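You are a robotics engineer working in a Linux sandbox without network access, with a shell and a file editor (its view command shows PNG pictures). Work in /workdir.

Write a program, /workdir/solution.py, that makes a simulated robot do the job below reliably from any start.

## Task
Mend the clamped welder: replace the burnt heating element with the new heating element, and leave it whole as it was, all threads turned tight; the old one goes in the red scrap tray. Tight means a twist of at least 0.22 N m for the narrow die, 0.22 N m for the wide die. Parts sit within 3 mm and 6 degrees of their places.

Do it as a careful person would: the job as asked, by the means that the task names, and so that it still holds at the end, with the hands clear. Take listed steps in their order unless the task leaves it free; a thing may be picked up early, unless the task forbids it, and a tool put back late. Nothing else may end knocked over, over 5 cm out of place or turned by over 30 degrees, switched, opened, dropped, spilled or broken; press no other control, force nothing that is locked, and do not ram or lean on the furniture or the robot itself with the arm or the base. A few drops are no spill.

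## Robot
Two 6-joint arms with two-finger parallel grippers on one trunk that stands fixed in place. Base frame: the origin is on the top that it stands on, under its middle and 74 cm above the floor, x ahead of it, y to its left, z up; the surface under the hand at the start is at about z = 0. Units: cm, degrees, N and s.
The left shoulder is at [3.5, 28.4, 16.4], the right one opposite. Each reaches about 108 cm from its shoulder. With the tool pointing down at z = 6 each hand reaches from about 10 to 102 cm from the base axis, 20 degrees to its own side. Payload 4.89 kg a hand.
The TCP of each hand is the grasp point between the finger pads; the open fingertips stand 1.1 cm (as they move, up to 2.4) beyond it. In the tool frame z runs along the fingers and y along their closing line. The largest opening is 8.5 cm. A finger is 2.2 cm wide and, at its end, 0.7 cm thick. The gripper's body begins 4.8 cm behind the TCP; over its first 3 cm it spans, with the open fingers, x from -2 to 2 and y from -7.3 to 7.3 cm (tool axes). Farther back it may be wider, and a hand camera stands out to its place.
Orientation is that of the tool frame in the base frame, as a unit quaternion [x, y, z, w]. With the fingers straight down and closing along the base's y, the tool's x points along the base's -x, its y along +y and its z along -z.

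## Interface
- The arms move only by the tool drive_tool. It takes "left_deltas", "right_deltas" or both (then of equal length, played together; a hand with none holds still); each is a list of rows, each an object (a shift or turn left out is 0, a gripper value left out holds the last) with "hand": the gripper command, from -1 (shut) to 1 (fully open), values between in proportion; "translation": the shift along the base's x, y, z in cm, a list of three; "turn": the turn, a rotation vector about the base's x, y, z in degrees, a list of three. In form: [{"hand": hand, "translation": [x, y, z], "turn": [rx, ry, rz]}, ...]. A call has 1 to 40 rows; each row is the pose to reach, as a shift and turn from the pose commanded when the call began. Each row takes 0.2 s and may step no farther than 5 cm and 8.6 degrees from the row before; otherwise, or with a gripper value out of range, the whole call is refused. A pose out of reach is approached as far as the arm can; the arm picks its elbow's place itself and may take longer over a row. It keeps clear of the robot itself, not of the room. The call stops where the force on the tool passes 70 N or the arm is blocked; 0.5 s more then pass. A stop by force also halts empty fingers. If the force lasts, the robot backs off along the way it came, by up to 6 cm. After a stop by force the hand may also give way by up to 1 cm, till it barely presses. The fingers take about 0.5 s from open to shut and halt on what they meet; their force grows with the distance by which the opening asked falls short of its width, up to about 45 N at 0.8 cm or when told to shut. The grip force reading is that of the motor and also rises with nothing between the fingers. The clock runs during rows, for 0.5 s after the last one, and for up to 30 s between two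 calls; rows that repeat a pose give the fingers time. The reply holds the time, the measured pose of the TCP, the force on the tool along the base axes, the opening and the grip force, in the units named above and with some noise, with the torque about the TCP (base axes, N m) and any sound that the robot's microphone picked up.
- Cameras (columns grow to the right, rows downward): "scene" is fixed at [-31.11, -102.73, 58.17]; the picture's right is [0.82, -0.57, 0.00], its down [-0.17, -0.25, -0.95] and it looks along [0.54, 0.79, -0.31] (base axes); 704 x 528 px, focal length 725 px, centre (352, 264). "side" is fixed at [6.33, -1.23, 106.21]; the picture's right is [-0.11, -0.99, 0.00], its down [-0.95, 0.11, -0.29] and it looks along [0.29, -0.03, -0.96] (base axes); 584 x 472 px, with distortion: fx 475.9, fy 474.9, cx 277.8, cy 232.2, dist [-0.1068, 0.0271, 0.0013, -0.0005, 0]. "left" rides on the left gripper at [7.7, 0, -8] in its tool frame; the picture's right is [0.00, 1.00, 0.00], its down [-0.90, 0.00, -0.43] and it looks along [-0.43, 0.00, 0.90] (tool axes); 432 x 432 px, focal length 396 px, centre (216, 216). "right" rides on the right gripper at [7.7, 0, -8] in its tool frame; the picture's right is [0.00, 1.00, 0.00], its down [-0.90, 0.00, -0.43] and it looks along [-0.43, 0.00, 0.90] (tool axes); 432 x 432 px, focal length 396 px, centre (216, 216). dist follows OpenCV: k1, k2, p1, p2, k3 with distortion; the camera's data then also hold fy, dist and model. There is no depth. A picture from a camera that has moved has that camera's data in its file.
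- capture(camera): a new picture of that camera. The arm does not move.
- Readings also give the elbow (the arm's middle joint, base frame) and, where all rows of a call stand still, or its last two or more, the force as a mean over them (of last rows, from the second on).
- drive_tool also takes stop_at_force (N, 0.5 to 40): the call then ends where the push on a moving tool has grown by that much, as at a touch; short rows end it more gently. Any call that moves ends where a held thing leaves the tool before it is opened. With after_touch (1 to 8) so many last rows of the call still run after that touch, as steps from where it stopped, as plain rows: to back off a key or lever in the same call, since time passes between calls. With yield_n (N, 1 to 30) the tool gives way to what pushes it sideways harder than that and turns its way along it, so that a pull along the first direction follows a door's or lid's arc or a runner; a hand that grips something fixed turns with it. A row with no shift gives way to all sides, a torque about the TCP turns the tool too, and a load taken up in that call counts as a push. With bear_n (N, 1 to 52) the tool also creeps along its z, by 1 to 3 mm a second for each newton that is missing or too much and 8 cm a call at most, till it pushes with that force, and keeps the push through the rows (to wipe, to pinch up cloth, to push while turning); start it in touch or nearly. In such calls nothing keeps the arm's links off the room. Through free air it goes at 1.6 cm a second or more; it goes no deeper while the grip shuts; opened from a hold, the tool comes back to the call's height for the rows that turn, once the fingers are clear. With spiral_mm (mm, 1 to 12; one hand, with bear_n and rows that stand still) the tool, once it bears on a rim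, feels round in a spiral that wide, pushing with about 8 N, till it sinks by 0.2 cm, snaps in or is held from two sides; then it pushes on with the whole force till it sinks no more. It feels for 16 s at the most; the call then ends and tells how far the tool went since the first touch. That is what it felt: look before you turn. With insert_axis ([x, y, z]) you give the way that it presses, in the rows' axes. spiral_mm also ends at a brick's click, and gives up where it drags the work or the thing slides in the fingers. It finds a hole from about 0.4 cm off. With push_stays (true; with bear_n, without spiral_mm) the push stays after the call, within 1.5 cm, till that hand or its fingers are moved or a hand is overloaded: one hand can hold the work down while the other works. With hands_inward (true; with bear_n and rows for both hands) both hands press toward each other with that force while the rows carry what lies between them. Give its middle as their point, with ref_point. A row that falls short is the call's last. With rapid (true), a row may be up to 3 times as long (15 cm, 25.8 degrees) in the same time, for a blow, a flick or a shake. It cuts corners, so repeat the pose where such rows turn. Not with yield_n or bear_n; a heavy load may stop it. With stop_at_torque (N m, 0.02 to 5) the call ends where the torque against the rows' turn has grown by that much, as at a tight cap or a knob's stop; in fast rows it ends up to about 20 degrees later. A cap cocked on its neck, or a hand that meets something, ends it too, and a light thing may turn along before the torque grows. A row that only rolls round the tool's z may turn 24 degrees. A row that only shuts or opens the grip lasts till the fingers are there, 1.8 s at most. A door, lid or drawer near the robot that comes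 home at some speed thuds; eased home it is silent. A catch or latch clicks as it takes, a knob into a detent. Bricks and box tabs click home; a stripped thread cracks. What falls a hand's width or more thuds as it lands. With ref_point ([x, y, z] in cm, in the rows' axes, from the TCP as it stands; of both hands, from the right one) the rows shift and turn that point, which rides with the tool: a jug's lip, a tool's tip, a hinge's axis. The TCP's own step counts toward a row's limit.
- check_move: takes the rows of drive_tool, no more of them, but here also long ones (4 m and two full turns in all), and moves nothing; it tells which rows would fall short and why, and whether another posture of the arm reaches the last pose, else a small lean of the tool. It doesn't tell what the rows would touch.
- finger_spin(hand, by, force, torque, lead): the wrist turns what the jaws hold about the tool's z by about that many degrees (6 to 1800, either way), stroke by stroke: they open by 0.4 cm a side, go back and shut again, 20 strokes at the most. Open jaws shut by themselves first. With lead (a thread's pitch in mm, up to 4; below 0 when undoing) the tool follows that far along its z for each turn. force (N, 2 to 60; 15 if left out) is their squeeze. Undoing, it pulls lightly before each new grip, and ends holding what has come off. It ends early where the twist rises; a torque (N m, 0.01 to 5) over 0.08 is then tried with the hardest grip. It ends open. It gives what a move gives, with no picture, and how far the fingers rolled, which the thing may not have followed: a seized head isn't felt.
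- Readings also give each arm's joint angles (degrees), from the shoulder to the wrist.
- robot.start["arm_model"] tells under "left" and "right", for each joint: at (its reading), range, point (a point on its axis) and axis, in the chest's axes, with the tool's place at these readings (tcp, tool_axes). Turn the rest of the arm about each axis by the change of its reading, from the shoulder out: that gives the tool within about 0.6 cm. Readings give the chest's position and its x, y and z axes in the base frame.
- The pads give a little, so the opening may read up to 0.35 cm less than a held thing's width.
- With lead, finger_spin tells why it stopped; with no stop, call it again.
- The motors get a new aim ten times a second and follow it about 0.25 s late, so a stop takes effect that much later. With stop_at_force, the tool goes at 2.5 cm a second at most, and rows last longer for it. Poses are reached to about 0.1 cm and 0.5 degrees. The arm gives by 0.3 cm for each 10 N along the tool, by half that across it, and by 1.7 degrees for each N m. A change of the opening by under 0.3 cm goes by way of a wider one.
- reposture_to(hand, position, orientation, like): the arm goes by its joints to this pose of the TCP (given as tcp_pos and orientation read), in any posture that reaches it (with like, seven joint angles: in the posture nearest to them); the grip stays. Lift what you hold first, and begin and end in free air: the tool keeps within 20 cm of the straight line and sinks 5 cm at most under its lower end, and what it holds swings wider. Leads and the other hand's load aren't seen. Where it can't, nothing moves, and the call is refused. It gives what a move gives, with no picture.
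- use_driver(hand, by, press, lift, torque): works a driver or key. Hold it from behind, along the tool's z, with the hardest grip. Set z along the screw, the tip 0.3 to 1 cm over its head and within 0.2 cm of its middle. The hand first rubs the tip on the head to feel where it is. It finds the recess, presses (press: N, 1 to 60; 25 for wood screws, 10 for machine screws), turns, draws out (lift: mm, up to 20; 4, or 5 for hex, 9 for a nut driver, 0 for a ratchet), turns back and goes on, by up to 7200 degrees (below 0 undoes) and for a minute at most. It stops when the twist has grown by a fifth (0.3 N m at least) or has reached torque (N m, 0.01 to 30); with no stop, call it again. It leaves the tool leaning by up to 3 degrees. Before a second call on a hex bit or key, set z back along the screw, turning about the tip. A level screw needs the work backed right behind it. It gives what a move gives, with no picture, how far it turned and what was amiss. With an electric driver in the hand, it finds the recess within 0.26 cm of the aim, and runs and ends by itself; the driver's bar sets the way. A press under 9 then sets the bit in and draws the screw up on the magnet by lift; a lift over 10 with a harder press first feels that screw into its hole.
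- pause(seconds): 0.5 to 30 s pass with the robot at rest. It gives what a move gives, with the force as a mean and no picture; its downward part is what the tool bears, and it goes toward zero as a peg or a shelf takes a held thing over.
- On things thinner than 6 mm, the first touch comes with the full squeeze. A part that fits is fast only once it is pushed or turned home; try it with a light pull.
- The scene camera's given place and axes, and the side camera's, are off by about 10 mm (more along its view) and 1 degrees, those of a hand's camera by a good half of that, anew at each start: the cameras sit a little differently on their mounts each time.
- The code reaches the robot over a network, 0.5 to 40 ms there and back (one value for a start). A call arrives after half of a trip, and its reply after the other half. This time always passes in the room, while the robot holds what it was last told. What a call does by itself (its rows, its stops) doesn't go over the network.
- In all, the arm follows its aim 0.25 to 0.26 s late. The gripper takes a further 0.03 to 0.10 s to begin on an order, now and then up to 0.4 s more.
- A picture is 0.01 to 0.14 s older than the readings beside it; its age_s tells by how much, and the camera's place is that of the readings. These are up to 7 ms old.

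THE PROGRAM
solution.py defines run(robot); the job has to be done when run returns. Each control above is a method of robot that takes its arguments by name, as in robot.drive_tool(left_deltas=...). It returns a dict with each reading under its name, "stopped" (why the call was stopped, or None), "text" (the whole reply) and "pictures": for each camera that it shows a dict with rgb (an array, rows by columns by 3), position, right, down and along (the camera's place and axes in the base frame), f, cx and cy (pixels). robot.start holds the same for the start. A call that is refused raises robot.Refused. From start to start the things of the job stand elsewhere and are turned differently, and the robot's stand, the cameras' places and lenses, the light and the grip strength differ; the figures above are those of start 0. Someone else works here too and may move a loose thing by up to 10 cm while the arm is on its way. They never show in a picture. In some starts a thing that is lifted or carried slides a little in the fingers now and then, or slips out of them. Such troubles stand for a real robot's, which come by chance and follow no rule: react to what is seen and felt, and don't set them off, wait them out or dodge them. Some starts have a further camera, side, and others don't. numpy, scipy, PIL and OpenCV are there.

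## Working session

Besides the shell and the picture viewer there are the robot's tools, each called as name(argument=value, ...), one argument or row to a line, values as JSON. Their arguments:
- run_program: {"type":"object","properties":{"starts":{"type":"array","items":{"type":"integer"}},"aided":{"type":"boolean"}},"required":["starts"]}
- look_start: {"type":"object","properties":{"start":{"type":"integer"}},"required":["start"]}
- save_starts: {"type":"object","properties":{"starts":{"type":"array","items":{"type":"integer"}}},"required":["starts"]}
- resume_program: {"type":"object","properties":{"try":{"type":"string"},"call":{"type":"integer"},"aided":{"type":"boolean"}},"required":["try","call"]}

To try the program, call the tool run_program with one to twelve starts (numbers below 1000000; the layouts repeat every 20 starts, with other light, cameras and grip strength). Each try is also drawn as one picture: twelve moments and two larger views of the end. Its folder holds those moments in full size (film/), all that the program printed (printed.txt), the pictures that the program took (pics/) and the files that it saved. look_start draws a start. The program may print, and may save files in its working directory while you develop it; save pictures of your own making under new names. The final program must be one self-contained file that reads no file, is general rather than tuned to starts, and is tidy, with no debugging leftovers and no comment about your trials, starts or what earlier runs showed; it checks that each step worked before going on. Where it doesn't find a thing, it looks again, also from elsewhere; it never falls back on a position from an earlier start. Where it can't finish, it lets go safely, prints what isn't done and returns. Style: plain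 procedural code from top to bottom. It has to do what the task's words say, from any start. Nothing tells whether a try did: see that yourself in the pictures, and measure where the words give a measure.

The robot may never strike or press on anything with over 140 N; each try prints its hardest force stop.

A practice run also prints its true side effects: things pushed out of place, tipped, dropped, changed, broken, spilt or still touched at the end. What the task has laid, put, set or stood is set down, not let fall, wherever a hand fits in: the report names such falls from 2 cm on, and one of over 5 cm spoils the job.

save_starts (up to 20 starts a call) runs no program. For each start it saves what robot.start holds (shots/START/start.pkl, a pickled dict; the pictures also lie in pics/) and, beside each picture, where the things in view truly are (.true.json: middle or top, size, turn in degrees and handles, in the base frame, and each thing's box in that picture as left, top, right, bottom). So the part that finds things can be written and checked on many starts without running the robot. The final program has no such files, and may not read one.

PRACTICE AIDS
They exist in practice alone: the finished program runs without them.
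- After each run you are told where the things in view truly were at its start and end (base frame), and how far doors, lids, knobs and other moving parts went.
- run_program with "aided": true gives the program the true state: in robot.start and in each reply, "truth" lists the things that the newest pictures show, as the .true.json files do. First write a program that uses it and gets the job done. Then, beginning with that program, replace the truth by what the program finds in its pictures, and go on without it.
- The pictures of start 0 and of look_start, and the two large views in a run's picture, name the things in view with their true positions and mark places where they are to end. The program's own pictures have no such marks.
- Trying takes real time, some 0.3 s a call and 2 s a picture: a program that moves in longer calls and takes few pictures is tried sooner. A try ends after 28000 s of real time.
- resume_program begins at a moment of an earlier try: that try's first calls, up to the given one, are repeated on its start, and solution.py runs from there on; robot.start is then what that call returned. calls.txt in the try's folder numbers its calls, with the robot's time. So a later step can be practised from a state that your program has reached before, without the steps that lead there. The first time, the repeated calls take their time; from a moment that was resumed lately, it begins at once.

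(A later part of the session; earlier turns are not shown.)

```bash
cd /workdir; cat src/30_vision* src/40_motion*
```

```text
# ---------------------------------------------------------------- vision

def edge_field(image, blur):
    """Edge energy of a colour image by doubled direction, in units of the image's own grain."""
    mix = np.array([[1, 1, 1], [2, -2, 0], [1, 1, -2]], np.float32) / 3
    channels = cv2.GaussianBlur(image.astype(np.float32) @ mix.T, (0, 0), blur)
    across = cv2.Sobel(channels, cv2.CV_32F, 1, 0)
    down = cv2.Sobel(channels, cv2.CV_32F, 0, 1)
    field = np.dstack([(across ** 2 - down ** 2).sum(2), (2 * across * down).sum(2)])
    energy = np.linalg.norm(field, axis=2)
    return field / (np.median(energy[energy > 0]) + 1.0)


def tint_of(colours):
    """Redness, blueness and brightness, as logarithms."""
    return np.log(colours.astype(np.float32) + 8) @ np.array([[1, 0, 0], [-1, -1, 1], [0, 1, 0]], np.float32)


def make_view(picture, tool, gap):
    """What the fitting needs of a hand-camera picture."""
    rgb = np.ascontiguousarray(picture["rgb"], np.uint8)
    if picture.get("dist") is not None:
        lens = [[picture["f"], 0, picture["cx"]], [0, picture.get("fy", picture["f"]), picture["cy"]], [0, 0, 1]]
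        square = [[picture["f"], 0, picture["cx"]], [0, picture["f"], picture["cy"]], [0, 0, 1]]
        rgb = cv2.undistort(rgb, np.array(lens), np.array(picture["dist"], float), None, np.array(square))
    camera = frame(picture["position"])
    axes = np.array([picture["right"], picture["down"], picture["along"]], float)
    camera[:3, :3] = Rotation.from_matrix(axes.T).as_matrix()
    doubled = cv2.resize(rgb, None, fx=2, fy=2, interpolation=cv2.INTER_CUBIC)
    view = {"rgb": rgb, "tints": tint_of(cv2.blur(rgb, (3, 3))), "field": edge_field(doubled, 1.4),
            "camera": camera, "middle": carry(camera, -camera[2, 3] / camera[2, 2] * UP)[:2],
            "f": picture["f"], "centre": np.array([picture["cx"], picture["cy"]]) - 0.5,
            "fingers": posed(fingers(gap, 0.2), tool), "open": np.pad(np.ones(np.array(rgb.shape[:2]) - 6, np.uint8), 3)}
    for finger in np.split(project(view, inverse(camera), view["fingers"]["edges"][:, 0]).astype(np.int32), 2):
        cv2.fillConvexPoly(view["open"], cv2.convexHull(finger), 0)
    return view


def project(view, to_camera, points):
    local = carry(to_camera, points)
    return local[..., :2] / np.maximum(local[..., 2:], 0.5) * view["f"] + view["centre"]


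def in_picture(view, pixels, border=3):
    size = np.array(view["rgb"].shape[1::-1])
    return ((pixels > border) & (pixels < size - 1 - border)).all(-1)


def match_edges(shape, pose, view, mount, reach, screens=()):
    """For each visible edge sample: its pixel and normal, and the offset and merit of the picture's edges near it."""
    camera = inverse(pose) @ view["camera"] @ mount
    edges = visible_edges(shape, camera[:3, 3], [solid @ pose for solid in [*view["fingers"]["solids"], *screens]])
    edges = edges[in_picture(view, project(view, inverse(camera), edges[:, 0]))]
    pixels = project(view, inverse(camera), edges[:, 0])
    along = unit(project(view, inverse(camera), edges[:, 0] + 0.01 * edges[:, 1]) - pixels)
    normals = along[:, ::-1] * [1, -1]
    if not len(edges):
        return edges, pixels, normals, np.zeros(0), np.zeros(0)

    steps = np.arange(-2.5 * reach - 0.5, 2.5 * reach + 0.6, 0.5)
    grid = 2 * (pixels[:, None] + normals[:, None] * steps[:, None]) + 0.5
    field = cv2.remap(view["field"], grid.astype(np.float32), None, cv2.INTER_LINEAR)
    doubled = np.c_[normals[:, 0] ** 2 - normals[:, 1] ** 2, 2 * normals[:, 0] * normals[:, 1]]
    strength = np.sqrt(np.maximum((field * doubled[:, None]).sum(2), 0))
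    before, middle, after = strength[:, :-2], strength[:, 1:-1], strength[:, 2:]
    peaks = (middle > before) & (middle >= after)
    offsets = steps[1:-1] + 0.25 * (after - before) / np.maximum(2 * middle - before - after, 1e-6) * peaks
    merit = peaks * middle ** 2 / (middle ** 2 + 16) * np.exp(-0.5 * (offsets / reach) ** 2)
    return edges, pixels, normals, (merit * offsets).sum(1) / (merit.sum(1) + 1e-6), merit.max(1)


def fit(shape, pose, views, mount, spread, reaches, mount_spread=1e-4, screens=()):
    """Moves a shape, and the camera on its mount if allowed, until the edges agree with the views.

    spread and mount_spread bound the three shifts and three turns; reaches are the
    shrinking search widths in pixels.  Returns the pose, the mount and a score from 0 to 1.
    """
    stiffness = np.diag(1 / np.r_[np.ones(6) * spread, np.ones(6) * mount_spread] ** 2)
    change = np.zeros(12)

    def state(values):
        return pose @ frame(values[:3], values[3:6]), mount @ frame(values[6:9], values[9:])

    for reach in reaches:
        now, seat = state(change)
        nudged = [state(change + 1e-3 * axis) for axis in np.eye(12)]
        normal, gradient, earned, possible = stiffness.copy(), -stiffness @ change, 0.0, 5.0
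        for view in views:
            edges, pixels, normals, offsets, merit = match_edges(shape, now, view, seat, reach, screens)
            # Long lengthwise edges must not outvote the few that run across.
            lengthwise = np.abs(edges[:, 1, 0]) > 0.95
            share = np.where(lengthwise, min(1, ((~lengthwise).sum() + 10) / (lengthwise.sum() + 10)), 1)
            moved = np.array([project(view, inverse(view["camera"] @ m) @ p, edges[:, 0]) for p, m in nudged])
            slopes = ((moved - pixels) * normals).sum(2) / 1e-3
            weighted = slopes * share * merit / max(reach, 1.5) ** 2
            normal += weighted @ slopes.T
            gradient += weighted @ offsets
            earned += share @ merit
            possible += share.sum()
        change += np.linalg.solve(normal, gradient)
    return (*state(change), earned / possible)


def level_grid(middle, cells, cell, height):
    """Points of a level square round middle; columns run along x and rows along y."""
    ticks = (np.arange(cells) - cells // 2) * cell
    return np.dstack([*np.meshgrid(middle[0] + ticks, middle[1] + ticks), np.full((cells, cells), height)])


def resample(view, mount, grid, image):
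    """An image of this view at the grid points, and where these are really seen."""
    pixels = project(view, inverse(view["camera"] @ mount), grid).astype(np.float32)
    values = cv2.remap(image, pixels, None, cv2.INTER_LINEAR, borderMode=cv2.BORDER_REPLICATE)
    return values, cv2.remap(view["open"], pixels, None, cv2.INTER_NEAREST) > 0


def search(shape, rest, view, mount, middle, yaw_step, count, cells=320, cell=0.2):
    """The likeliest places and yaws of a shape lying in the pose rest, by matching its outline from above."""
    edges = visible_edges(posed(shape, rest), 1e4 * UP)
    edges = edges[np.abs(edges[:, 1, 2]) < 0.7]
    levels = np.round(edges[:, 0, 2] / 1.5)
    layers = []
    for level in np.unique(levels):
        chosen = edges[levels == level]
        colours, seen = resample(view, mount, level_grid(middle, cells, cell, chosen[:, 0, 2].mean()), view["rgb"])
        field = edge_field(colours, 0.7) @ np.array([1, 1j]) * seen
        field = ndimage.gaussian_filter(field / (np.abs(field) + 16), 0.8)
        layers.append((chosen[:, 0] @ [1, 1j, 0], chosen[:, 1] @ [1, 1j, 0], fft.fft2(field.astype(np.complex64))))

    yaws = np.arange(0, 360, yaw_step)
    scores = []
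    for turn in np.exp(1j * np.radians(yaws)):
        spectrum = 0
        for points, tangents, layer in layers:
            spots = np.round(points * turn / cell)
            template = np.zeros((cells, cells), np.complex64)
            np.add.at(template, (spots.imag.astype(int), spots.real.astype(int)), -(tangents * turn) ** 2)
            spectrum = spectrum + layer * fft.fft2(template).conj()
        scores.append(fft.ifft2(spectrum).real)
    scores = np.array(scores)
    window = (max(1, 30 // yaw_step), 9, 9)
    peaks = np.argwhere(scores == ndimage.maximum_filter(scores, window, mode="wrap"))
    peaks = peaks[np.argsort(-scores[tuple(peaks.T)])[:count]]
    grid = level_grid(middle, cells, cell, 0.0)
    return [upright(*grid[row, column], yaws[k]) @ rest for k, row, column in peaks]


def agreement(edges, turns, places, view, mount, field):
    """How well the edge samples, in each of many poses, correlate with a blurred edge field of the view."""
    points, tangents, first, second = edges.transpose(1, 2, 0).astype(np.float32)
    to_camera = inverse(view["camera"] @ mount)
    axes = (to_camera[:3, :3] @ turns).astype(np.float32)
    origins = carry(to_camera, places).astype(np.float32)
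    eyes = unit(-(origins[:, None] @ axes)[:, 0])
    shows = np.where((first * second).sum(0) < 0.7, np.maximum(eyes @ first, eyes @ second) > 0,
                     np.abs(eyes @ (first + second)) < 0.6)
    x, y, z = axes.transpose(1, 0, 2) @ points + origins.T[..., None]
    dx, dy, dz = axes.transpose(1, 0, 2) @ tangents
    u, v = x / np.maximum(z, 1), y / np.maximum(z, 1)
    column, row = view["centre"].tolist()
    found = cv2.remap(field, u * view["f"] + column, v * view["f"] + row, cv2.INTER_NEAREST).view(np.complex64)[..., 0]
    normals = dy - v * dz + 1j * (dx - u * dz)
    lengths = np.abs(normals) + 1e-6
    wanted = (normals / lengths) ** 2
    weights = shows * lengths / ((shows * lengths).sum(1, keepdims=True) + 1)
    return ((weights * found * wanted).sum(1) - (weights * found).sum(1) * (weights * wanted).sum(1)).real


def agreements(edges, turns, places, views, mount, fields, blur):
    """The same, summed over the views and worked out in batches."""
    total = np.zeros(len(turns))
    for view, field in zip(views, fields):
        field = cv2.GaussianBlur(field, (0, 0), blur)
        field /= np.linalg.norm(field, axis=2, keepdims=True) + 0.3 / blur
        for batch in np.array_split(np.arange(len(turns)), len(turns) // 1000 + 1):
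            total[batch] += agreement(edges, turns[batch], places[batch], view, mount, field)
    return total


def any_turns(last, count, chance):
    """Ways in which a fallen thing may be turned: on any side, leaning, or rolled from how it last was."""
    def spins(axis):
        return Rotation.from_rotvec(np.outer(chance.uniform(0, 360, count), axis), degrees=True)

    def jolts(angle):
        return Rotation.from_rotvec(chance.normal(0, angle, (count, 3)), degrees=True)

    sides = Rotation.create_group("O")[chance.integers(24, size=count)]
    kinds = [spins(UP), jolts(10) * spins(UP), spins(UP) * sides, jolts(30) * spins(UP) * sides,
             jolts(12) * Rotation.from_matrix(last[:3, :3]) * spins((1, 0, 0))]
    return Rotation.concatenate(kinds).as_matrix()


def swarm(thing, last, views, mount, colours, solids, table, chance):
    """The likeliest poses of a thing that may lie anyhow; colours tells for each view where its colour shows.

    Many guesses are laid on the edges of that colour in the first view, and the best climb on from there.
    """
    fields = []
    for view, colour in zip(views, colours):
        field = cv2.resize(view["field"], None, fx=0.5, fy=0.5, interpolation=cv2.INTER_AREA)
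        near_colour = cv2.dilate(cv2.erode(colour, np.ones((2, 2))), np.ones((9, 9))) * view["open"]
        fields.append(field * near_colour[..., None] / (np.linalg.norm(field, axis=2, keepdims=True) + 16))

    edges = posed(thing.shape, frame(-thing.middle))["edges"]
    share = np.where((edges[:, 2] * edges[:, 3]).sum(1) < 0.7, 1, 0.25)
    direction = np.abs(edges[:, 1]).argmax(1)
    share /= np.sqrt(np.bincount(direction, share))[direction]
    edges = edges[chance.choice(len(edges), 96, replace=False, p=share / share.sum())]

    turns = any_turns(last, 40000, chance)
    odds = np.linalg.norm(fields[0], axis=2).astype(float) ** 2 + 1e-9
    rows, columns = np.unravel_index(chance.choice(odds.size, len(turns), p=odds.ravel() / odds.sum()), odds.shape)
    camera = views[0]["camera"] @ mount
    rays = np.c_[(np.c_[columns, rows] - views[0]["centre"]) / views[0]["f"], np.ones(len(rows))] @ camera[:3, :3].T
    rays /= rays[:, 2:]
    nearby = camera[:3, 3] + rays * (table + 3 - camera[2, 3]) + chance.normal(0, 2.5, rays.shape)
    heights = np.maximum(tops(nearby, solids), table) - (turns[:, 2] @ edges[:, 0].T).min(1)
    arms = np.einsum("nij,nj->ni", turns, edges[chance.integers(len(edges), size=len(turns)), 0])
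    places = camera[:3, 3] + rays * (heights + arms[:, 2] - camera[2, 3])[:, None] - arms

    steps = [1.0, 0.8, 0.7, 0.7, 0.6, 0.5, 0.4, 0.3, 0.25, 0.2, 0.15, 0.1][0 if thing.size[0] > 10 else 3:]
    scores = agreements(edges, turns, places, views, mount, fields, 1 + 8 * steps[0])
    for step in steps:
        best = np.argsort(-scores)[:15000]
        best = best[clearance(places[best], solids) > -0.3]
        cells = np.round(np.c_[places[best], 2 * np.abs(turns[best, 2])])
        best = best[np.sort(np.unique(cells, axis=0, return_index=True)[1])][:int(1200 * step)].repeat(20)
        jolts = chance.normal(0, step, (len(best), 6)) * np.resize(np.linspace(0, 1, 20) ** 0.5, len(best))[:, None]
        turns = turns[best] @ Rotation.from_rotvec(jolts[:, 3:] / thing.radii).as_matrix()
        places = places[best] + jolts[:, :3]
        scores = agreements(edges, turns, places, views, mount, fields, 1 + 8 * step)
        best = scores.reshape(-1, 20).argmax(1) + np.arange(0, len(scores), 20)
        turns, places, scores = turns[best], places[best], scores[best]

    poses = []
    for i in np.argsort(-scores):
        pose = frame(places[i], Rotation.from_matrix(turns[i]).as_rotvec(degrees=True))
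        if sum(apart(pose, other)[0] < 0.8 for other in poses) < 2 and len(poses) < 10:
            poses.append(pose)
    return [pose @ frame(-thing.middle) for pose in poses]


# ---------------------------------------------------------------- moving the arm

SHOULDER = np.array([6.0, 42.0, 16.4])
UPPER_ARM, FOREARM, WRIST_OFFSET, WRIST_DROP, HAND_LENGTH = 42.5, 39.2, 13.4, 10.0, 24.2
WRIST_RANGE = 168
ELBOW_ROOM, SHOULDER_ROOM = 51.3, 26.5
HIGH, LOW, ROOM, SAG = 11.4, 3.0, 1.2, 0.12
EMPTY = 0.2


class Setback(Exception):
    """A step didn't work out."""


def reading_pose(reply, hand):
    pose = frame(reply[hand + "_tcp_pos"])
    pose[:3, :3] = Rotation.from_quat(reply[hand + "_orientation"]).as_matrix()
    return pose


def read(job, reply):
    job.reply = reply
    job.tool = reading_pose(reply, "left")
    job.gap = reply["left_finger_gap"]
    job.wrist = reply["left_joint angles"][-1]


def drive(job, rows, **options):
    """Plays rows on the left arm and tells whether all of them ran.  Notices a part that is lost or has turned."""
    read(job, job.robot.drive_tool(left_deltas=rows, **options))
    if job.held:
        name = job.held
        job.places[name] = job.tool @ job.in_hand
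        if abs(job.gap - job.held_width) > 0.3:
            read(job, job.robot.drive_tool(left_deltas=[{"hand": -1.0}]))
            job.held_width = job.gap
            if job.gap > EMPTY:
                raise Setback(f"the {name} has turned in the fingers")
            job.held = None
            raise Setback(f"the {name} slipped out of the fingers")
    return job.reply["stopped"] is None


def rows_through(start, poses):
    """The rows that lead from start through the poses; their turns may go past half a turn."""
    rows, last = [], np.zeros(3)
    for pose in poses:
        turn = turn_of(pose @ inverse(start))
        last = min(turn, turn - 360 * unit(turn), key=lambda option: math.dist(option, last))
        rows.append({"translation": (pose[:3, 3] - start[:3, 3]).tolist(), "turn": last.tolist()})
    return rows


def wrist_of(tool):
    return carry(tool, (0, 0, -HAND_LENGTH))


def arm_heading(tool):
    """The direction in which the arm stretches to reach this pose."""
    x, y, _ = wrist_of(tool) - SHOULDER
    return math.degrees(math.atan2(y, x) + math.asin(min(1, WRIST_OFFSET / math.hypot(x, y))))


def wrist_axis(tool):
    """The direction of the short link from the end of the forearm to the wrist."""
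    return unit(np.cross(tool[:3, 2], upright(0, 0, 0, arm_heading(tool))[:3, 1]))


def forearm_end(tool):
    return wrist_of(tool) - WRIST_DROP * wrist_axis(tool)


def leftmost(tool):
    """How far to the left the elbow or the wrist stands at this pose."""
    out = upright(0, 0, 0, arm_heading(tool))[:3, 0]
    end = forearm_end(tool) - SHOULDER
    span = math.hypot(end @ out, end[2])
    bend = math.acos(np.clip((UPPER_ARM ** 2 + span ** 2 - FOREARM ** 2) / (2 * UPPER_ARM * span), -1, 1))
    elbow = UPPER_ARM * math.cos(math.atan2(end[2], end @ out) + bend)
    return SHOULDER[1] + max(elbow * out[1], (end @ out) * out[1])


def off_the_wall(job, tool, pivot, allowed=-math.inf):
    """The pose, leaned about the point pivot as far as it takes to keep the arm off the wall on the left."""
    limit = SHOULDER[1] + 5 if job.welder is None else job.welder[1, 3] + ELBOW_ROOM
    for lean in range(30):
        leaned = frame(pivot, (lean, lean, 0)) @ frame(-pivot) @ tool
        if leftmost(leaned) < max(limit, allowed):
            break
    return leaned


def wrist_angle(tool):
    x, y, _ = -wrist_axis(tool) @ tool[:3, :3]
    return math.degrees(math.atan2(y, x))


def at_wrist(tool, angle):
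    """The same tool pose, rolled so that the wrist stands at this angle."""
    return tool @ upright(0, 0, 0, wrist_angle(tool) - angle)


def pivot_of(job):
    """The point of the tool that moves straight: the middle of the held part, or else the TCP."""
    return job.in_hand[:3, 3] * bool(job.held)


def course(start, end, pivot, step=3.5, turn=7.5):
    """Poses from start to end: the point pivot of the tool goes straight, and the wrist stays in its range."""
    swing = wrist_angle(end) + arm_heading(end) - wrist_angle(start) - arm_heading(start)
    lean = turn_of(inverse(upright(0, 0, 0, swing) @ start) @ end)
    first, last = carry(start, pivot), carry(end, pivot)
    count = math.ceil(max(np.linalg.norm(last - first) / step, (abs(swing) + np.linalg.norm(lean)) / turn) - 0.01)
    poses = []
    for share in np.arange(1, count + 1) / max(count, 1):
        pose = upright(0, 0, 0, swing * share) @ start @ frame(turn=lean * share)
        pose[:3, 3] += first + (last - first) * share - carry(pose, pivot)
        poses.append(pose)
    return poses


def route(job, targets, step=3.5):
    """Poses through the targets, with the arm no nearer to the wall than it may be, or than it is now."""
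    poses = [pose for start, end in zip([job.tool, *targets], targets) for pose in course(start, end, pivot_of(job), step)]
    return [off_the_wall(job, pose, pose[:3, 3], leftmost(job.tool) + 0.1) for pose in poses]


def go(job, *targets):
    """Moves through the targets and comes to rest.  If the arm doesn't get through, it goes back the way it came."""
    poses = [job.tool]
    for pose in route(job, targets):
        poses += course(poses[-1], pose, pivot_of(job), 3.7, 7.9)
    poses.append(poses[-1])
    for first in range(0, len(poses) - 1, 22):
        leg = poses[first + 1:first + 23]
        if not drive(job, rows_through(poses[first], leg)) or not alike(job.tool, leg[-1], 1.5, 5):
            reached = first + np.argmin([np.dot(apart(job.tool, pose), (2, 1)) for pose in [poses[first], *leg]])
            way_back = course(job.tool, poses[reached], pivot_of(job)) + poses[reached::-1]
            drive(job, rows_through(job.tool, way_back[:20]))
            raise Setback("the arm didn't get through")


def settle(job, target, tolerance):
    """Goes to a pose and corrects what the arm has missed it by, sideways and at the held part's middle."""
    go(job, target)
    for _ in range(6):
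        shift = (carry(target, pivot_of(job)) - carry(job.tool, pivot_of(job))) * (1, 1, 0)
        turn = turn_of(target @ inverse(job.tool))
        turn *= np.abs(turn) > (0.45, 0.45, 0.25)
        if np.abs(shift).max() < tolerance and not turn.any():
            break
        drive(job, [{"translation": (0.7 * shift).tolist(), "turn": (0.7 * turn).tolist()}] * 2)


def surroundings(job, name):
    """The solids of the welder and of all the things but this one."""
    others = [posed(PARTS[other].shape, pose) for other, pose in job.places.items() if other != name]
    return joined(posed(BODY, job.welder), *others)["solids"]


def over_everything(job, tool):
    """The pose at the least height where the hand and its load clear all things, even if the load sags."""
    load = carry(tool @ job.in_hand, PARTS[job.held].bulk)
    load[:, 2] -= SAG * np.maximum(np.linalg.norm(load[:, :2] - tool[:2, 3], axis=1) - 4, 0)
    points = np.r_[load, carry(tool, hand_points(job.gap))]
    ground = np.maximum(tops(points, surroundings(job, job.held), ROOM), job.table + LOW)
    return raised(tool, (ground - points[:, 2]).max())


def in_lane(pose, x):
    """The leaflet stands behind the welder, so turns and sideways ways are made no farther out than x."""
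    return frame((min(0, x - pose[0, 3]), 0, 0)) @ pose


def aloft(job, tool):
    """The pose, raised as far as it takes for the empty hand to pass over everything."""
    return raised(tool, max(0, job.table + HIGH - carry(tool, hand_points(WIDEST))[:, 2].min()))


def erect(job, tool):
    """For a hand that leans much, the upright pose in which it has room to turn and travel."""
    if tilt_of(tool @ TOOL_DOWN) < 30:
        return tool
    down = at_wrist(frame(tool[:3, 3]) @ TOOL_DOWN, wrist_angle(tool))
    return frame(carry(tool, pivot_of(job)) - carry(down, pivot_of(job))) @ down


def travel(job, target, least_height=0.0):
    """Takes the hand up, across and down to the target."""
    height = max(aloft(job, job.tool)[2, 3], aloft(job, target)[2, 3], least_height)
    ends = [at_height(job.tool, height), at_height(target, height)]
    ends[1:1] = [erect(job, pose) for pose in ends]
    if job.welder is not None and abs(target[1, 3] - job.tool[1, 3]) > 10:
        ends[2:2] = [in_lane(pose, job.welder[0, 3] + 9) for pose in ends[1:3]]
    go(job, *ends, target)


def transport(job, place):
    """Carries the held part over a place, low over what lies on the way, and turns it at the lower end."""
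    grip = inverse(job.in_hand)
    ends = [job.tool @ job.in_hand, place]
    if not alike(at_height(ends[0], 0), at_height(place, 0), 3, 20):
        ends[1:1] = [erect(job, pose @ grip) @ job.in_hand for pose in ends]
    if np.linalg.norm((ends[0] - place)[:2, 3]) > 3.1:
        start, end = [in_lane(pose, max(job.welder[0, 3], SHOULDER[0] + SHOULDER_ROOM)) for pose in ends[1:3]]
        low, high = sorted((start, end), key=lambda pose: pose[2, 3])
        middle = frame(low[:3, 3] - high[:3, 3]) @ high
        if abs(wrist_angle(high @ grip)) > 110:
            middle = upright(*low[:3, 3], arm_heading(middle @ grip) - arm_heading(high @ grip)) @ frame(-high[:3, 3]) @ high
        ends[2:2] = [start, middle, end]
    poses = route(job, [at_height(pose, ends[0][2, 3]) @ grip for pose in ends[1:]], 1.8)
    poses = [over_everything(job, pose) for pose in [job.tool, *poses]]
    heights = ndimage.maximum_filter1d([pose[2, 3] for pose in poses], 3)
    go(job, *map(at_height, poses, heights), poses[-1])


def arm_has_room(job, tool):
    """Whether at this pose the wrist is in its range and clear of the table, the leaflet, the walls and the robot."""
    x, y, z = wrist_of(tool)
    return (math.dist((x, y), SHOULDER[:2]) > (19 if z > job.table + 35 else SHOULDER_ROOM - 3) and math.hypot(x, y / 1.6) > 12
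            and abs(wrist_angle(tool)) < WRIST_RANGE and min(z, forearm_end(tool)[2]) > job.table + 15
            and x < job.welder[0, 3] + min(27, 0.75 * (z - job.table)) and leftmost(tool) < job.welder[1, 3] + ELBOW_ROOM)


def reachable(job, target):
    if not arm_has_room(job, target):
        return False
    approach = [backed_off(target, distance) for distance in (6, 3, 0)]
    poses = course(job.tool, aloft(job, approach[0]), np.zeros(3), 14, 30) + approach
    reply = job.robot.check_move(left_deltas=rows_through(job.tool, poses))
    return "every row is in reach" in reply["text"]


def feel(job, shift, force, step):
    """Moves straight in steps until the push has grown by force.  Tells whether it touched."""
    count = min(40, math.ceil(np.linalg.norm(shift) / step))
    rows = [{"translation": (np.array(shift) * (i + 1) / count).tolist()} for i in range(count)]
    return not drive(job, rows, stop_at_force=force)


def roll(job, angle, rise=0.0, step=23.8, **options):
    """Turns the hand about the vertical through the held part, rising evenly meanwhile."""
    axis = carry(job.tool, pivot_of(job))
    count = max(1, math.ceil(abs(angle) / step))
    poses = [upright(*axis + rise * share * UP, angle * share) @ frame(-axis) @ job.tool
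             for share in np.arange(1, count + 1) / count]
    return drive(job, rows_through(job.tool, poses), **options)


def open_to(job, gap):
    job.held = None
    if abs(job.gap - gap) > 0.3:
        drive(job, [{"hand": min(1.0, 2 * gap / WIDEST - 1)}])


def shut_on(job, name, width, in_hand, tolerance=0.4):
    opening = job.gap
    drive(job, [{"hand": -1.0}])
    if job.gap < EMPTY or abs(job.gap - width) > tolerance:
        open_to(job, opening)
        raise Setback(f"the fingers didn't close on the {name}")
    job.held, job.held_width, job.in_hand = name, job.gap, in_hand


def stow_right_arm(job):
    """Swings the right arm out to the side, where it leaves the left one the most room."""
    tool, axis = reading_pose(job.reply, "right"), SHOULDER * (1, -1, 1)
    shift = axis + (40, 0, 26) - tool[:3, 3]
    poses = [frame(shift * share) @ tool for share in np.linspace(0, 1, 16)]
    poses += [upright(*axis, -turn) @ frame((turn / 8, 0, 0) - axis) @ poses[-1] for turn in range(5, 96, 5)]
    read(job, job.robot.drive_tool(right_deltas=rows_through(tool, poses)))
```

```bash
cd /workdir; cat src/50_finding* src/55_gripping*
```

```text
# ---------------------------------------------------------------- finding things

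COARSE = [8, 8, 6, 6, 4, 4, 4, 3, 3, 3, 2, 2, 1.5, 1, 1]
FINE = [4, 4, 3, 3, 2, 2, 1.5, 1, 1]
LEVEL = [1, 1, 0.1, 0.5, 0.5, 5]
LOOSE = [1, 1, 1, 15, 15, 15]
CLAMPED = [0.3, 0.2, 0.02, 0.3, 0.5, 0.3]
SLIDING = [0.5, 0.2, 0.5, 0.3, 3, 0.3]
SURVEY = [(34, 32), (34, 9), (34, -14)]
FARTHER = [(40, 37), (24, 38), (22, 16), (40, 10), (24, -8)]
SURE, PLAUSIBLE = 0.55, 0.38


def snap(job):
    return make_view(job.robot.capture(camera="left")["pictures"]["left"], job.tool, job.gap)


def viewpoint(job, point, distance, yaw=0.0, lean=25.0):
    """The tool's pose for a picture of a point from this distance; at a lean of 25 the camera looks straight down."""
    tool = upright(0, 0, 0, yaw) @ frame(turn=(0, lean, 0)) @ TOOL_DOWN
    tool[:3, 3] = np.array(point) - carry(tool @ job.camera_in_tool, (0, 0, distance))
    return off_the_wall(job, tool, np.array(point))


def looks(job, tools):
    """Pictures from these poses, one after the other, leaving out those that the arm doesn't get to."""
    for tool in tools:
        with suppress(Setback):
            travel(job, tool)
            drive(job, [{"translation": [0, 0, 0]}])
            yield snap(job)


def overhead(job, spots):
    return looks(job, [viewpoint(job, (x, y, job.table), 50) for x, y in spots])


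def look_round(job, point, distance, count):
    """So many pictures of a point from different sides, as far as the arm gets there."""
    point = np.minimum(point, job.welder[:3, 3] + (8, 38, 9))
    tools = [viewpoint(job, point, distance, yaw, lean)
             for yaw, lean in [(0, 25), (0, 0), (-90, 0), (90, 0), (-160, 10), (-45, 10), (0, 40), (-90, 25)]]
    return list(islice(looks(job, (tool for tool in tools if reachable(job, tool))), count))


def best_fit(job, shape, starts, views, spread, reaches, screens=()):
    fits = [fit(shape, start, views, job.mount, spread, reaches, screens=screens) for start in starts]
    pose, _, score = max(fits, key=lambda found: found[2])
    return pose, score


def find_welder(job):
    """Finds the welder and, from pictures all round it, how the camera really sits on the hand."""
    for spots in (SURVEY, FARTHER):
        surveyed = list(overhead(job, spots))
        job.survey += surveyed
        starts = [start for view in surveyed
                  for start in search(WELDER, np.eye(4), view, job.mount, view["middle"], 3, 2, cells=400)]
        fits = [fit(WELDER, start, surveyed, job.mount, [2, 2, 1, 0.01, 0.01, 3], COARSE, 0.3) for start in starts]
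        rough, _, score = max(fits, key=lambda found: found[2], default=(None, None, 0))
        if score < PLAUSIBLE:
            continue
        sides = [(8, 0, 25), (-3, 0, 0), (0, 90, 0), (6, 45, 20), (5, -90, 0), (2, -160, 15), (-2, -90, -15), (7, -90, 25)]
        views = list(looks(job, [viewpoint(job, carry(rough, (x, 0, 5)), 25, yaw, lean) for x, yaw, lean in sides]))
        spread = [2, 2, 0.5, 0.01, 0.01, 3]
        pose, mount, _ = fit(WELDER, rough, views + surveyed, job.mount, spread, [20, 20, 16, 16, 12, 12] + COARSE, 0.6)
        pose, mount, score = fit(WELDER, pose, views + surveyed, mount, spread, FINE, 0.6)
        if score > SURE and len(views) > 4:
            job.welder, job.mount, job.table = pose, mount, pose[2, 3]
            tints = on_skin(job, WIDE, seat_of(job, WIDE), views, [view["tints"] for view in views])
            job.grey = np.median(tints, axis=0)
            return
    raise Setback("the welder wasn't found")


def seat_of(job, name):
    return job.welder @ PARTS[name].seat


def on_table(job, pose):
    return upright(*pose[:2, 3], job.table, yaw_of(pose))


def likeness(job, name, view):
    """How well each pixel has the colour of a thing."""
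    tint = PARTS[name].tint
    leeway = np.array([0.05 + 0.2 * abs(tint[0]), 0.05 + 0.15 * abs(tint[0]), 0.8 if name == SCRAP else 0.4])
    return np.exp(-0.5 * (((view["tints"] - job.grey - tint) / leeway) ** 2).sum(2)).astype(np.float32)


def on_skin(job, name, pose, views, images):
    """The values of an image of each view at points just inside a thing's outline."""
    found = [resample(view, job.mount, carry(pose, [PARTS[name].skin]), image) for view, image in zip(views, images)]
    return np.concatenate([values[seen] for values, seen in found])


def is_scrapped(job, name, pose):
    """Whether this is the burnt element, lying in the tray."""
    return name == BURNT and (np.abs(carry(inverse(job.places[SCRAP]) @ pose, PARTS[name].skin)) < (12.3, 4.8, 2.8)).all()


def colour_fits(job, name, pose, views):
    """Whether a thing has its own colour at this pose; in the tray the element takes on the red."""
    values = on_skin(job, name, pose, views, [likeness(job, name, view) for view in views])
    return len(values) > 0 and values.mean() > 0.2 or is_scrapped(job, name, pose)


def facing_like(name, pose, model):
    """Of the poses that look the same for this thing, the one nearest in yaw to model."""
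    symmetry = PARTS[name].symmetry
    turn = yaw_of(inverse(pose) @ model)
    return pose @ upright(0, 0, 0, symmetry * round(turn / symmetry) if symmetry else turn)


def outline_guesses(job, name, views, middle):
    """Poses at which a thing may lie flat round the point middle, or nearly flat, judged by its outline."""
    thing, view = PARTS[name], views[0]
    rests, variants = [np.eye(4)], [(0, 0)]
    if thing.shape is ELEMENT:
        rests, variants = [frame((0, 0, 0.7))], [(-0.7, 0), (0.7, 0), (0, 15), (0, -15)]
    elif name in (NARROW, WIDE, GUARD):
        rests.append(frame((-thing.size[2] / 2, 0, thing.size[0] / 2), (0, 90, 0)))
    guesses = []
    for rest in rests:
        for place in search(thing.shape, raised(rest, job.table), view, job.mount, middle, 3 if thing.size[0] > 10 else 6, 4):
            ray = view["camera"][:3, 3] - place[:3, 3]
            starts = [frame(ray * rise / ray[2]) @ place @ frame(turn=(tilt, 0, 0)) for rise, tilt in variants]
            spread = LEVEL if name == SCRAP else [2, 2, 2, 15, 10, 10]
            guesses.append(best_fit(job, thing.shape, starts, views, spread, COARSE, surroundings(job, name))[0])
    return guesses


def evidence_for(job, name, pose, views, screens=()):
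    """How much speaks for a thing lying at this pose; unlike the score, it grows with all that shows of it."""
    return sum((match_edges(PARTS[name].shape, pose, view, job.mount, 1, screens)[4] - 0.45).sum() for view in views)


def rate(job, name, start, views):
    """A thing's pose fitted from a start, with its score and the evidence for it."""
    thing, solids = PARTS[name], surroundings(job, name)
    pose, score = best_fit(job, thing.shape, [start], views, LEVEL if name == SCRAP else LOOSE, FINE, solids)
    points = carry(pose, thing.shape["edges"][:, 0])
    sunk = points[:, 2].min() < job.table - (0.5 if len(views) > 1 else 2)
    inside = clearance(points, solids).min() < -0.6 or clearance(carry(pose, [thing.middle]), solids)[0] < -0.4
    if sunk or inside and len(views) > 1 and name != SCRAP or not colour_fits(job, name, pose, views):
        return SimpleNamespace(pose=pose, score=0.0, evidence=-math.inf)
    return SimpleNamespace(pose=pose, score=score, evidence=evidence_for(job, name, pose, views, solids))


def best_rated(job, name, starts, views):
    return max((rate(job, name, start, views) for start in starts), key=lambda found: found.evidence)


def spot(job, name, view):
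    """Where a single picture from high up shows a thing most likely."""
    return best_rated(job, name, outline_guesses(job, name, [view], view["middle"]), [view])


def recognise(job, name, views, last):
    """Where pictures from several sides show a thing that was last seen at this pose and may lie anyhow by now."""
    thing = PARTS[name]
    starts = [last, *outline_guesses(job, name, views, last[:2, 3])]
    if name == SCRAP:
        return best_rated(job, name, starts, views)
    colours = [likeness(job, name, view) for view in views]
    starts += [seat_of(job, name), *swarm(thing, last, views, job.mount, colours, surroundings(job, name), job.table, job.chance)]
    twists = [frame(thing.middle, sign * 35 * axis / thing.radii) @ frame(-thing.middle)
              for axis in np.eye(3) for sign in (-1, 1)]
    for _ in range(3):
        best = best_rated(job, name, starts, views)
        starts = [best.pose @ change for change in (np.eye(4), thing.twin, *twists)]
    return best


def locate(job, name):
    """Finds a loose thing: first where it last was, then from high over the rest of the table."""
    found = []

    def look_at(guess):
        for _ in range(3):
            views = look_round(job, (*guess[:2, 3], job.table + 2), 34, 4)
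            if len(views) < 2:
                return
            best = recognise(job, name, views, guess)
            found.append((best, views))
            if best.score < PLAUSIBLE or math.dist(best.pose[:2, 3], guess[:2, 3]) < (12 if best.score > SURE else 5):
                return
            guess = best.pose

    open_to(job, WIDEST)
    if name in job.places:
        look_at(job.places[name])
    for place in SURVEY + FARTHER:
        if any(best.score > SURE for best, _ in found):
            break
        for view in overhead(job, [place]):
            seen = spot(job, name, view)
            if seen.score > PLAUSIBLE and seen.pose[0, 3] < job.welder[0, 3] + 25:
                look_at(seen.pose)
    found = [entry for entry in found if entry[0].score > PLAUSIBLE]
    if not found:
        raise Setback(f"the {name} wasn't found")
    best, job.views[name] = max(found, key=lambda entry: entry[0].evidence)
    job.places[name] = facing_like(name, best.pose, job.places.get(name, job.welder))


def note_from_survey(job, name):
    """Notes where a thing lies if the first pictures show it."""
    seen = max((spot(job, name, view) for view in job.survey), key=lambda found: found.evidence)
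    if seen.score > PLAUSIBLE:
        job.places[name] = facing_like(name, seen.pose, job.welder)


def confirm(job, name, pose, view, earlier=()):
    """Checks in a close picture that a thing lies at about this pose, and returns its exact pose."""
    spread = [0.5, 0.5, 0.5, 5, 5, 3] if earlier else LEVEL
    screens = surroundings(job, name)
    starts = [pose @ frame((x, y, 0)) for x, y in [(0, 0), (0.3, 0), (-0.3, 0), (0, 0.3), (0, -0.3)]]
    found, score = best_fit(job, PARTS[name].shape, starts, [view, *earlier], spread, COARSE, screens)
    if earlier:
        score = best_fit(job, PARTS[name].shape, [found], [view], LEVEL, FINE[4:], screens)[1]
    if score < PLAUSIBLE or apart(found, pose)[0] > 1.0 or name == SCRAP and not colour_fits(job, name, found, [view]):
        raise Setback(f"the {name} isn't where it was")
    return facing_like(name, found, pose)


def measure_in_hand(job):
    """Measures how the held part sits in the fingers, where it can slide and swing between the pads."""
    name, expected = job.held, job.tool @ job.in_hand
    shape, view = PARTS[name].shape, snap(job)
    pose, _, score = fit(shape, expected, [view], job.mount, CLAMPED, COARSE)
    changes = [frame((x, 0, z)) for x, z in [(-0.4, 0), (0.4, 0), (0, -0.4), (0, 0.4), (0, 0.8)]]
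    changes += [frame(1.5 * UP, (0, swing, 0)) @ frame(-1.5 * UP) for swing in (-42, -28, -15, -6, 6, 15, 28, 42)]
    fits = [fit(shape, job.tool @ change @ job.in_hand, [view], job.mount, SLIDING, [12, 12] + COARSE) for change in changes]
    slid, _, slid_score = max(fits, key=lambda found: evidence_for(job, name, found[0], [view]))
    if slid_score > score + 0.06:
        pose, score = slid, slid_score
    seen = score > (0.46 if shape is ELEMENT else 0.35)
    if seen:
        job.places[name] = facing_like(name, pose, expected)
        job.in_hand = inverse(job.tool) @ job.places[name]
    if not seen or tilt_of(job.in_hand @ TOOL_DOWN) > 12:
        raise Setback(f"the {name} has shifted in the fingers")


# ---------------------------------------------------------------- choosing grips and places

MAP_CELLS, MAP_CELL = 220, 0.5
STEEPEST = math.cos(math.radians(58))
LONG_ENDS = {UPPER: (7, -5.2), NEW: (FLANGE,)}


def usual_grip(name):
    """The tool's pose in the part's frame for the grip that fits it: across its width, from above."""
    x, tips = PARTS[name].grip
    return frame((x, 0, tips + tip_reach(PARTS[name].size[1]))) @ TOOL_DOWN


def end_grip(name, x, z, pitch):
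    """The tool's pose in a long part's frame for a grip across it at (x, z), pitched towards its far end."""
    pads = frame((0.55, 0, 0.6 - tip_reach(PARTS[name].size[1])))
    return upright(x, 0, z, 180 * (x > 0)) @ frame(turn=(0, pitch, 0)) @ pads


def easing(name, x):
    """The tool's way, seen from a long part's place, for easing it down by its end x from standing on its far end."""
    length = PARTS[name].size[0] / 2 + abs(x) + 0.5
    return [frame((1.15 * np.sign(x) * (run - length), 0, rise)) @ end_grip(name, x, 0.8, 180 - lean)
            for (run, rise), lean in zip(arc(0, 0, length, 90, 0, 19), np.linspace(50, 0, 19))]


def hold(name, pose, grip, width, up=UP, usual=False, skew=0.0, way=()):
    """A way to take a part that lies at pose.

    grip: the tool in the part's frame; width: between the fingers; up: the direction of the part that is to point up
    when it is laid down; skew: how far askew the fingers meet it; way: the tool's way for turning it over.
    """
    return SimpleNamespace(name=name, pose=pose, grip=grip, width=width, up=up, usual=usual, skew=skew, way=way,
                           opening=min(WIDEST, width + 1.25 + abs(skew) / 25))


def usual_hold(name, pose, rise=0.0):
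    return hold(name, pose, raised(usual_grip(name), rise), PARTS[name].size[1], usual=True)


def same_looking(name, pose):
    """The poses in which a part looks as it does in this one, the least turned first."""
    if PARTS[name].symmetry:
        return [pose @ upright(0, 0, 0, turn) for turn in range(0, 360, PARTS[name].symmetry)]
    if 10 < tilt_of(pose) < 170:
        pose = pose @ upright(0, 0, 0, math.degrees(math.atan2(pose[2, 1], pose[2, 0])))
    return [pose @ upright(0, 0, 0, turn) for turn in sorted(range(-180, 180, 20), key=abs)]


def approaches():
    """Poses of the fingertips in the frame of a pinch, how far askew they meet it, and what speaks against each."""
    pitch, flip, skew, aside, depth = np.array(list(product(
        range(0, 360, 5), (0, 180), (0, -12, 12, -24, 24), (-0.8, -0.4, 0, 0.4, 0.8), (0.15, 0.5, 0.9, 1.4)))).T
    poses = np.tile(np.eye(4), (len(pitch), 1, 1))
    poses[:, :3, :3] = Rotation.from_euler("YZX", np.c_[pitch, flip, skew], degrees=True).as_matrix()
    poses[:, :3, 3] = aside[:, None] * poses[:, :3, 0] + depth[:, None] * poses[:, :3, 2]
    return poses, skew, 0.15 * np.abs(skew) + np.abs(aside) + 1.5 * np.abs(depth - 0.9)


def lowest(points, directions):
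    """The least height of the points for each of many directions that may be up."""
    return (directions @ points[ConvexHull(points).vertices].T).min(1)


def layings(name, grips, hand):
    """For each grip, the best way to lay the part down: what speaks against it, and the direction to point up.

    Upright is best.  A part that can't get there in one go is laid on a side, and righted with the next grip.
    """
    thing, ups, costs = PARTS[name], [], []
    for face, tilt in product([*np.eye(3), *-np.eye(3)], (0, 0.3, 0.7, 1.2)):
        height = np.abs(face) @ thing.size
        if height > 2 * thing.size.min():
            continue
        up = unit(face - tilt * grips[:, :3, 2])
        up_for_tool = np.einsum("ni,nij->nj", up, grips[:, :3, :3])
        level = (up * grips[:, :3, 3]).sum(1)
        floor = np.minimum(lowest(thing.bulk, up), level + lowest(hand, up_for_tool))
        drop = up @ thing.middle - floor - height / 2
        settles = np.linalg.norm((up - np.outer(up @ face, face)) / thing.size, axis=1) < 0.5 * (up @ face) / height
        clear = level + lowest(hand[hand[:, 2] < -2], up_for_tool) > floor + 1.0
        rank = 1 - (abs(face[2]) if name == PORCELAIN else face[2]) + 0.3 * abs(face[1])
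        cost = 12 * rank + 3 * drop + 4 * (1 + up_for_tool[:, 2])
        costs.append(np.where(settles & clear & (drop < 2.8) & (-up_for_tool[:, 2] > STEEPEST), cost, np.inf))
        ups.append(up)
    return np.min(costs, axis=0), np.array(ups)[np.argmin(costs, axis=0), np.arange(len(grips))]


def holds(job, name):
    """All ways to take a loose part, with what speaks against each, in that order."""
    thing, poses = PARTS[name], same_looking(name, job.places[name])
    if tilt_of(poses[0]) < 30:
        rises = np.arange(0, min(1.1, thing.size[2] - thing.grip[1] - 0.4), 0.25)
        for rise, (number, pose) in product(rises, enumerate(poses)):
            yield 0.05 * number + 4 * rise - 10, usual_hold(name, pose, rise)
    if tilt_of(poses[0]) > 140:
        for lean, x in product((55, 45), LONG_ENDS.get(name, ())):
            grip = end_grip(name, x, thing.size[2] - 0.95, lean)
            yield -lean / 5, hold(name, poses[0], grip, thing.size[1], -UP, way=easing(name, x))
    tips, skews, faults = approaches()
    found = []
    for pose, (middle, width) in product(poses[:1] if thing.symmetry else poses, thing.pinches):
        hand = hand_points(width + 1.25)
        grips = middle @ tips @ frame((0, 0, -tip_reach(width)))
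        tools = pose @ grips
        free = (-tools[:, 2, 2] > STEEPEST) & (tools[:, 2, 3] + lowest(hand, tools[:, 2, :3]) > job.table)
        costs, ups = layings(name, grips[free], hand)
        costs += faults[free] + 4 * (1 + tools[free, 2, 2]) + 0.2 * np.linalg.norm(middle[:3, 3] - thing.middle)
        found += zip(costs, repeat(pose), grips[free], repeat(width), ups, skews[free])
    for cost, pose, grip, width, up, skew in sorted(found, key=lambda entry: entry[0]):
        if cost < math.inf:
            yield cost, hold(name, pose, grip, width, up, skew=skew)


def room_round(job, points, solids):
    return min(points[:, 2].min() - job.table, clearance(points, solids).min())


def choose_hold(job, name):
    """The best way to take a loose part that has room, is in reach and isn't like one that has failed."""
    solids = surroundings(job, name)
    with_itself = solids + posed(PARTS[name].shape, job.places[name])["solids"]
    usable = []
    for cost, option in holds(job, name):
        if usable and cost > usable[0][0]:
            best = usable.pop(0)[1]
            if reachable(job, best.pose @ best.grip):
                return best
        tool = option.pose @ option.grip
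        if not arm_has_room(job, tool):
            continue
        room = room_round(job, carry(tool, hand_points(option.opening)), with_itself)
        if room > 0.08 and room_round(job, carry(tool, hand_points(option.width)), solids) > 0.08:
            failures = sum(alike(tool, failed, 1.5, 25) for failed in job.failed)
            usable.append((cost + 6 * max(0, 0.4 - room) + 14 * failures, option))
            usable.sort(key=lambda entry: entry[0])
    if not usable:
        raise Setback(f"there is no room to grip the {name}")
    return usable[0][1]


def way_out(job):
    """The shortest slide after which a held part and the hand can rise without catching under something."""
    solids = surroundings(job, job.held)
    points = np.r_[carry(job.places[job.held], PARTS[job.held].shape["edges"][::5, 0]), carry(job.tool, hand_points(job.gap))]

    def cost(slide):
        shifts = np.r_[np.linspace(0, slide, 5)[1:], slide + np.outer(np.arange(0.5, 4, 0.5), UP)]
        return 0.03 * np.linalg.norm(slide) - min(0.3, *[clearance(points + shift, solids).min() for shift in shifts])

    return min([0.5 * UP] + [(x, y, 0.5) for radius in (1, 2, 3, 4, 5) for x, y in arc(0, 0, radius, 0, 330, 12)], key=cost)


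def rests(held):
    """The poses in which a part may be laid down on a point of the table, its length along x first."""
    across = np.eye(3)[0 if abs(held.up[1]) > 0.9 else 1]
    ahead = unit(np.cross(across, held.up))
    rest = np.eye(4)
    rest[:3, :3] = ahead, np.cross(held.up, ahead), held.up
    rest = rest @ frame(-PARTS[held.name].middle)
    points = np.r_[PARTS[held.name].bulk, carry(held.grip, hand_points(held.width))]
    rest = raised(rest, -carry(rest, points)[:, 2].min())
    return [upright(0, 0, 0, yaw) @ rest for yaw in ([0] if held.usual else [0, 180, 90, -90])]


def in_leaflet(job, points):
    """Whether a point may be in the leaflet, which leans back from somewhere behind the welder."""
    x, y, z = carry(inverse(job.welder), points).T
    rows, columns = np.clip(np.int32([y, x] / np.float32(MAP_CELL)) + MAP_CELLS // 2, 0, MAP_CELLS - 1)
    return ((y > 7 + 0.7 * z) & ~job.bare[rows, columns]).any()


def can_lay(job, held, place, margin):
    """Whether the arm can lay a part down in this pose, with this margin round the hand."""
    hand = carry(raised(place @ held.grip, 0.6), hand_points(held.opening))
    return (clearance(hand, surroundings(job, held.name)).min() > margin and not in_leaflet(job, hand)
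            and all(reachable(job, place @ grip) for grip in held.way[::3] or [held.grip]))


def map_table(job):
    """Marks, on a grid in the welder's frame, where the first pictures show the colour of the bare table."""
    grid = level_grid((0, 0), MAP_CELLS, MAP_CELL, 0.0)
    layers = [resample(view, job.mount, carry(job.welder, grid), cv2.blur(view["rgb"], (5, 5))) for view in job.survey]
    colours, seen = map(np.array, zip(*layers))
    hues = colours / (colours.sum(3, keepdims=True) + 10.0)
    beside_welder = seen & (np.abs(grid[..., 1]) > 6) & (np.abs(grid[..., 1]) < 13)
    covered = seen & (np.linalg.norm(hues - np.median(hues[beside_welder], axis=0), axis=3) > 0.018)
    job.bare = seen.any(0) & ~ndimage.binary_opening(covered.any(0), np.ones((2, 2)))


def free_spot(job, held):
    """A pose for a part on the bare table, near its seat and with room for the hand round it."""
    grid = level_grid((0, 0), MAP_CELLS, MAP_CELL, 0.0)
    x, y, _ = carry(job.welder, grid).transpose(2, 0, 1)
    empty = job.bare & ~((np.abs(grid[..., 0] - 10.5) < 19.5) & (np.abs(grid[..., 1]) < 5))
    taken = [*job.places.items(), *job.spots.items()] if held.usual else job.places.items()
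    for name, pose in [entry for entry in taken if entry[0] != held.name]:
        outline = carry(inverse(job.welder) @ pose, PARTS[name].bulk)[:, :2] / MAP_CELL + MAP_CELLS // 2
        empty &= cv2.fillConvexPoly(np.ones(empty.shape, np.uint8), cv2.convexHull(np.int32(outline.round())), 0) > 0

    def room(length, width):
        return ndimage.minimum_filter(empty, (int(width / MAP_CELL) | 1, int(length / MAP_CELL) | 1), mode="constant")

    options = []
    for number, rest in enumerate(rests(held)):
        length, width, _ = np.ptp(carry(rest, PARTS[held.name].bulk), axis=0)
        costs = np.linalg.norm(grid - PARTS[held.name].seat[:3, 3] + (0, 12, 0), axis=2) + 8 * number
        costs += 1.5 * np.maximum(36 - np.hypot(x - SHOULDER[0], y - SHOULDER[1]), 0) + np.maximum(16 - x, 0)
        costs += 12 * ~room(length + 5, width + 8) + 12 * ~room(length + 14, width + 8) * (not held.usual)
        costs += sum(20 * (np.hypot(x - failed[0, 3], y - failed[1, 3]) < 6) for failed in job.failed_spots)
        costs += 100 * ~room(length + 2.5, width + 5.5)
        fits = room(length + 1, width + 3) & (x > 7.5) & (np.hypot(x, y) > 14.5) & (y > -25) & (grid[..., 0] > -45)
        options += zip(costs[fits], grid[fits], repeat(number), repeat(rest))
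    tried = []
    for _, spot, number, rest in sorted(options, key=lambda entry: entry[0]):
        if all(math.dist((*spot, 9 * number), other) > 2.5 for other in tried):
            tried.append((*spot, 9 * number))
            if can_lay(job, held, job.welder @ frame(spot) @ rest, 0.8):
                return job.welder @ frame(spot) @ rest
    raise Setback(f"there is no room for the {held.name} on the table")
```

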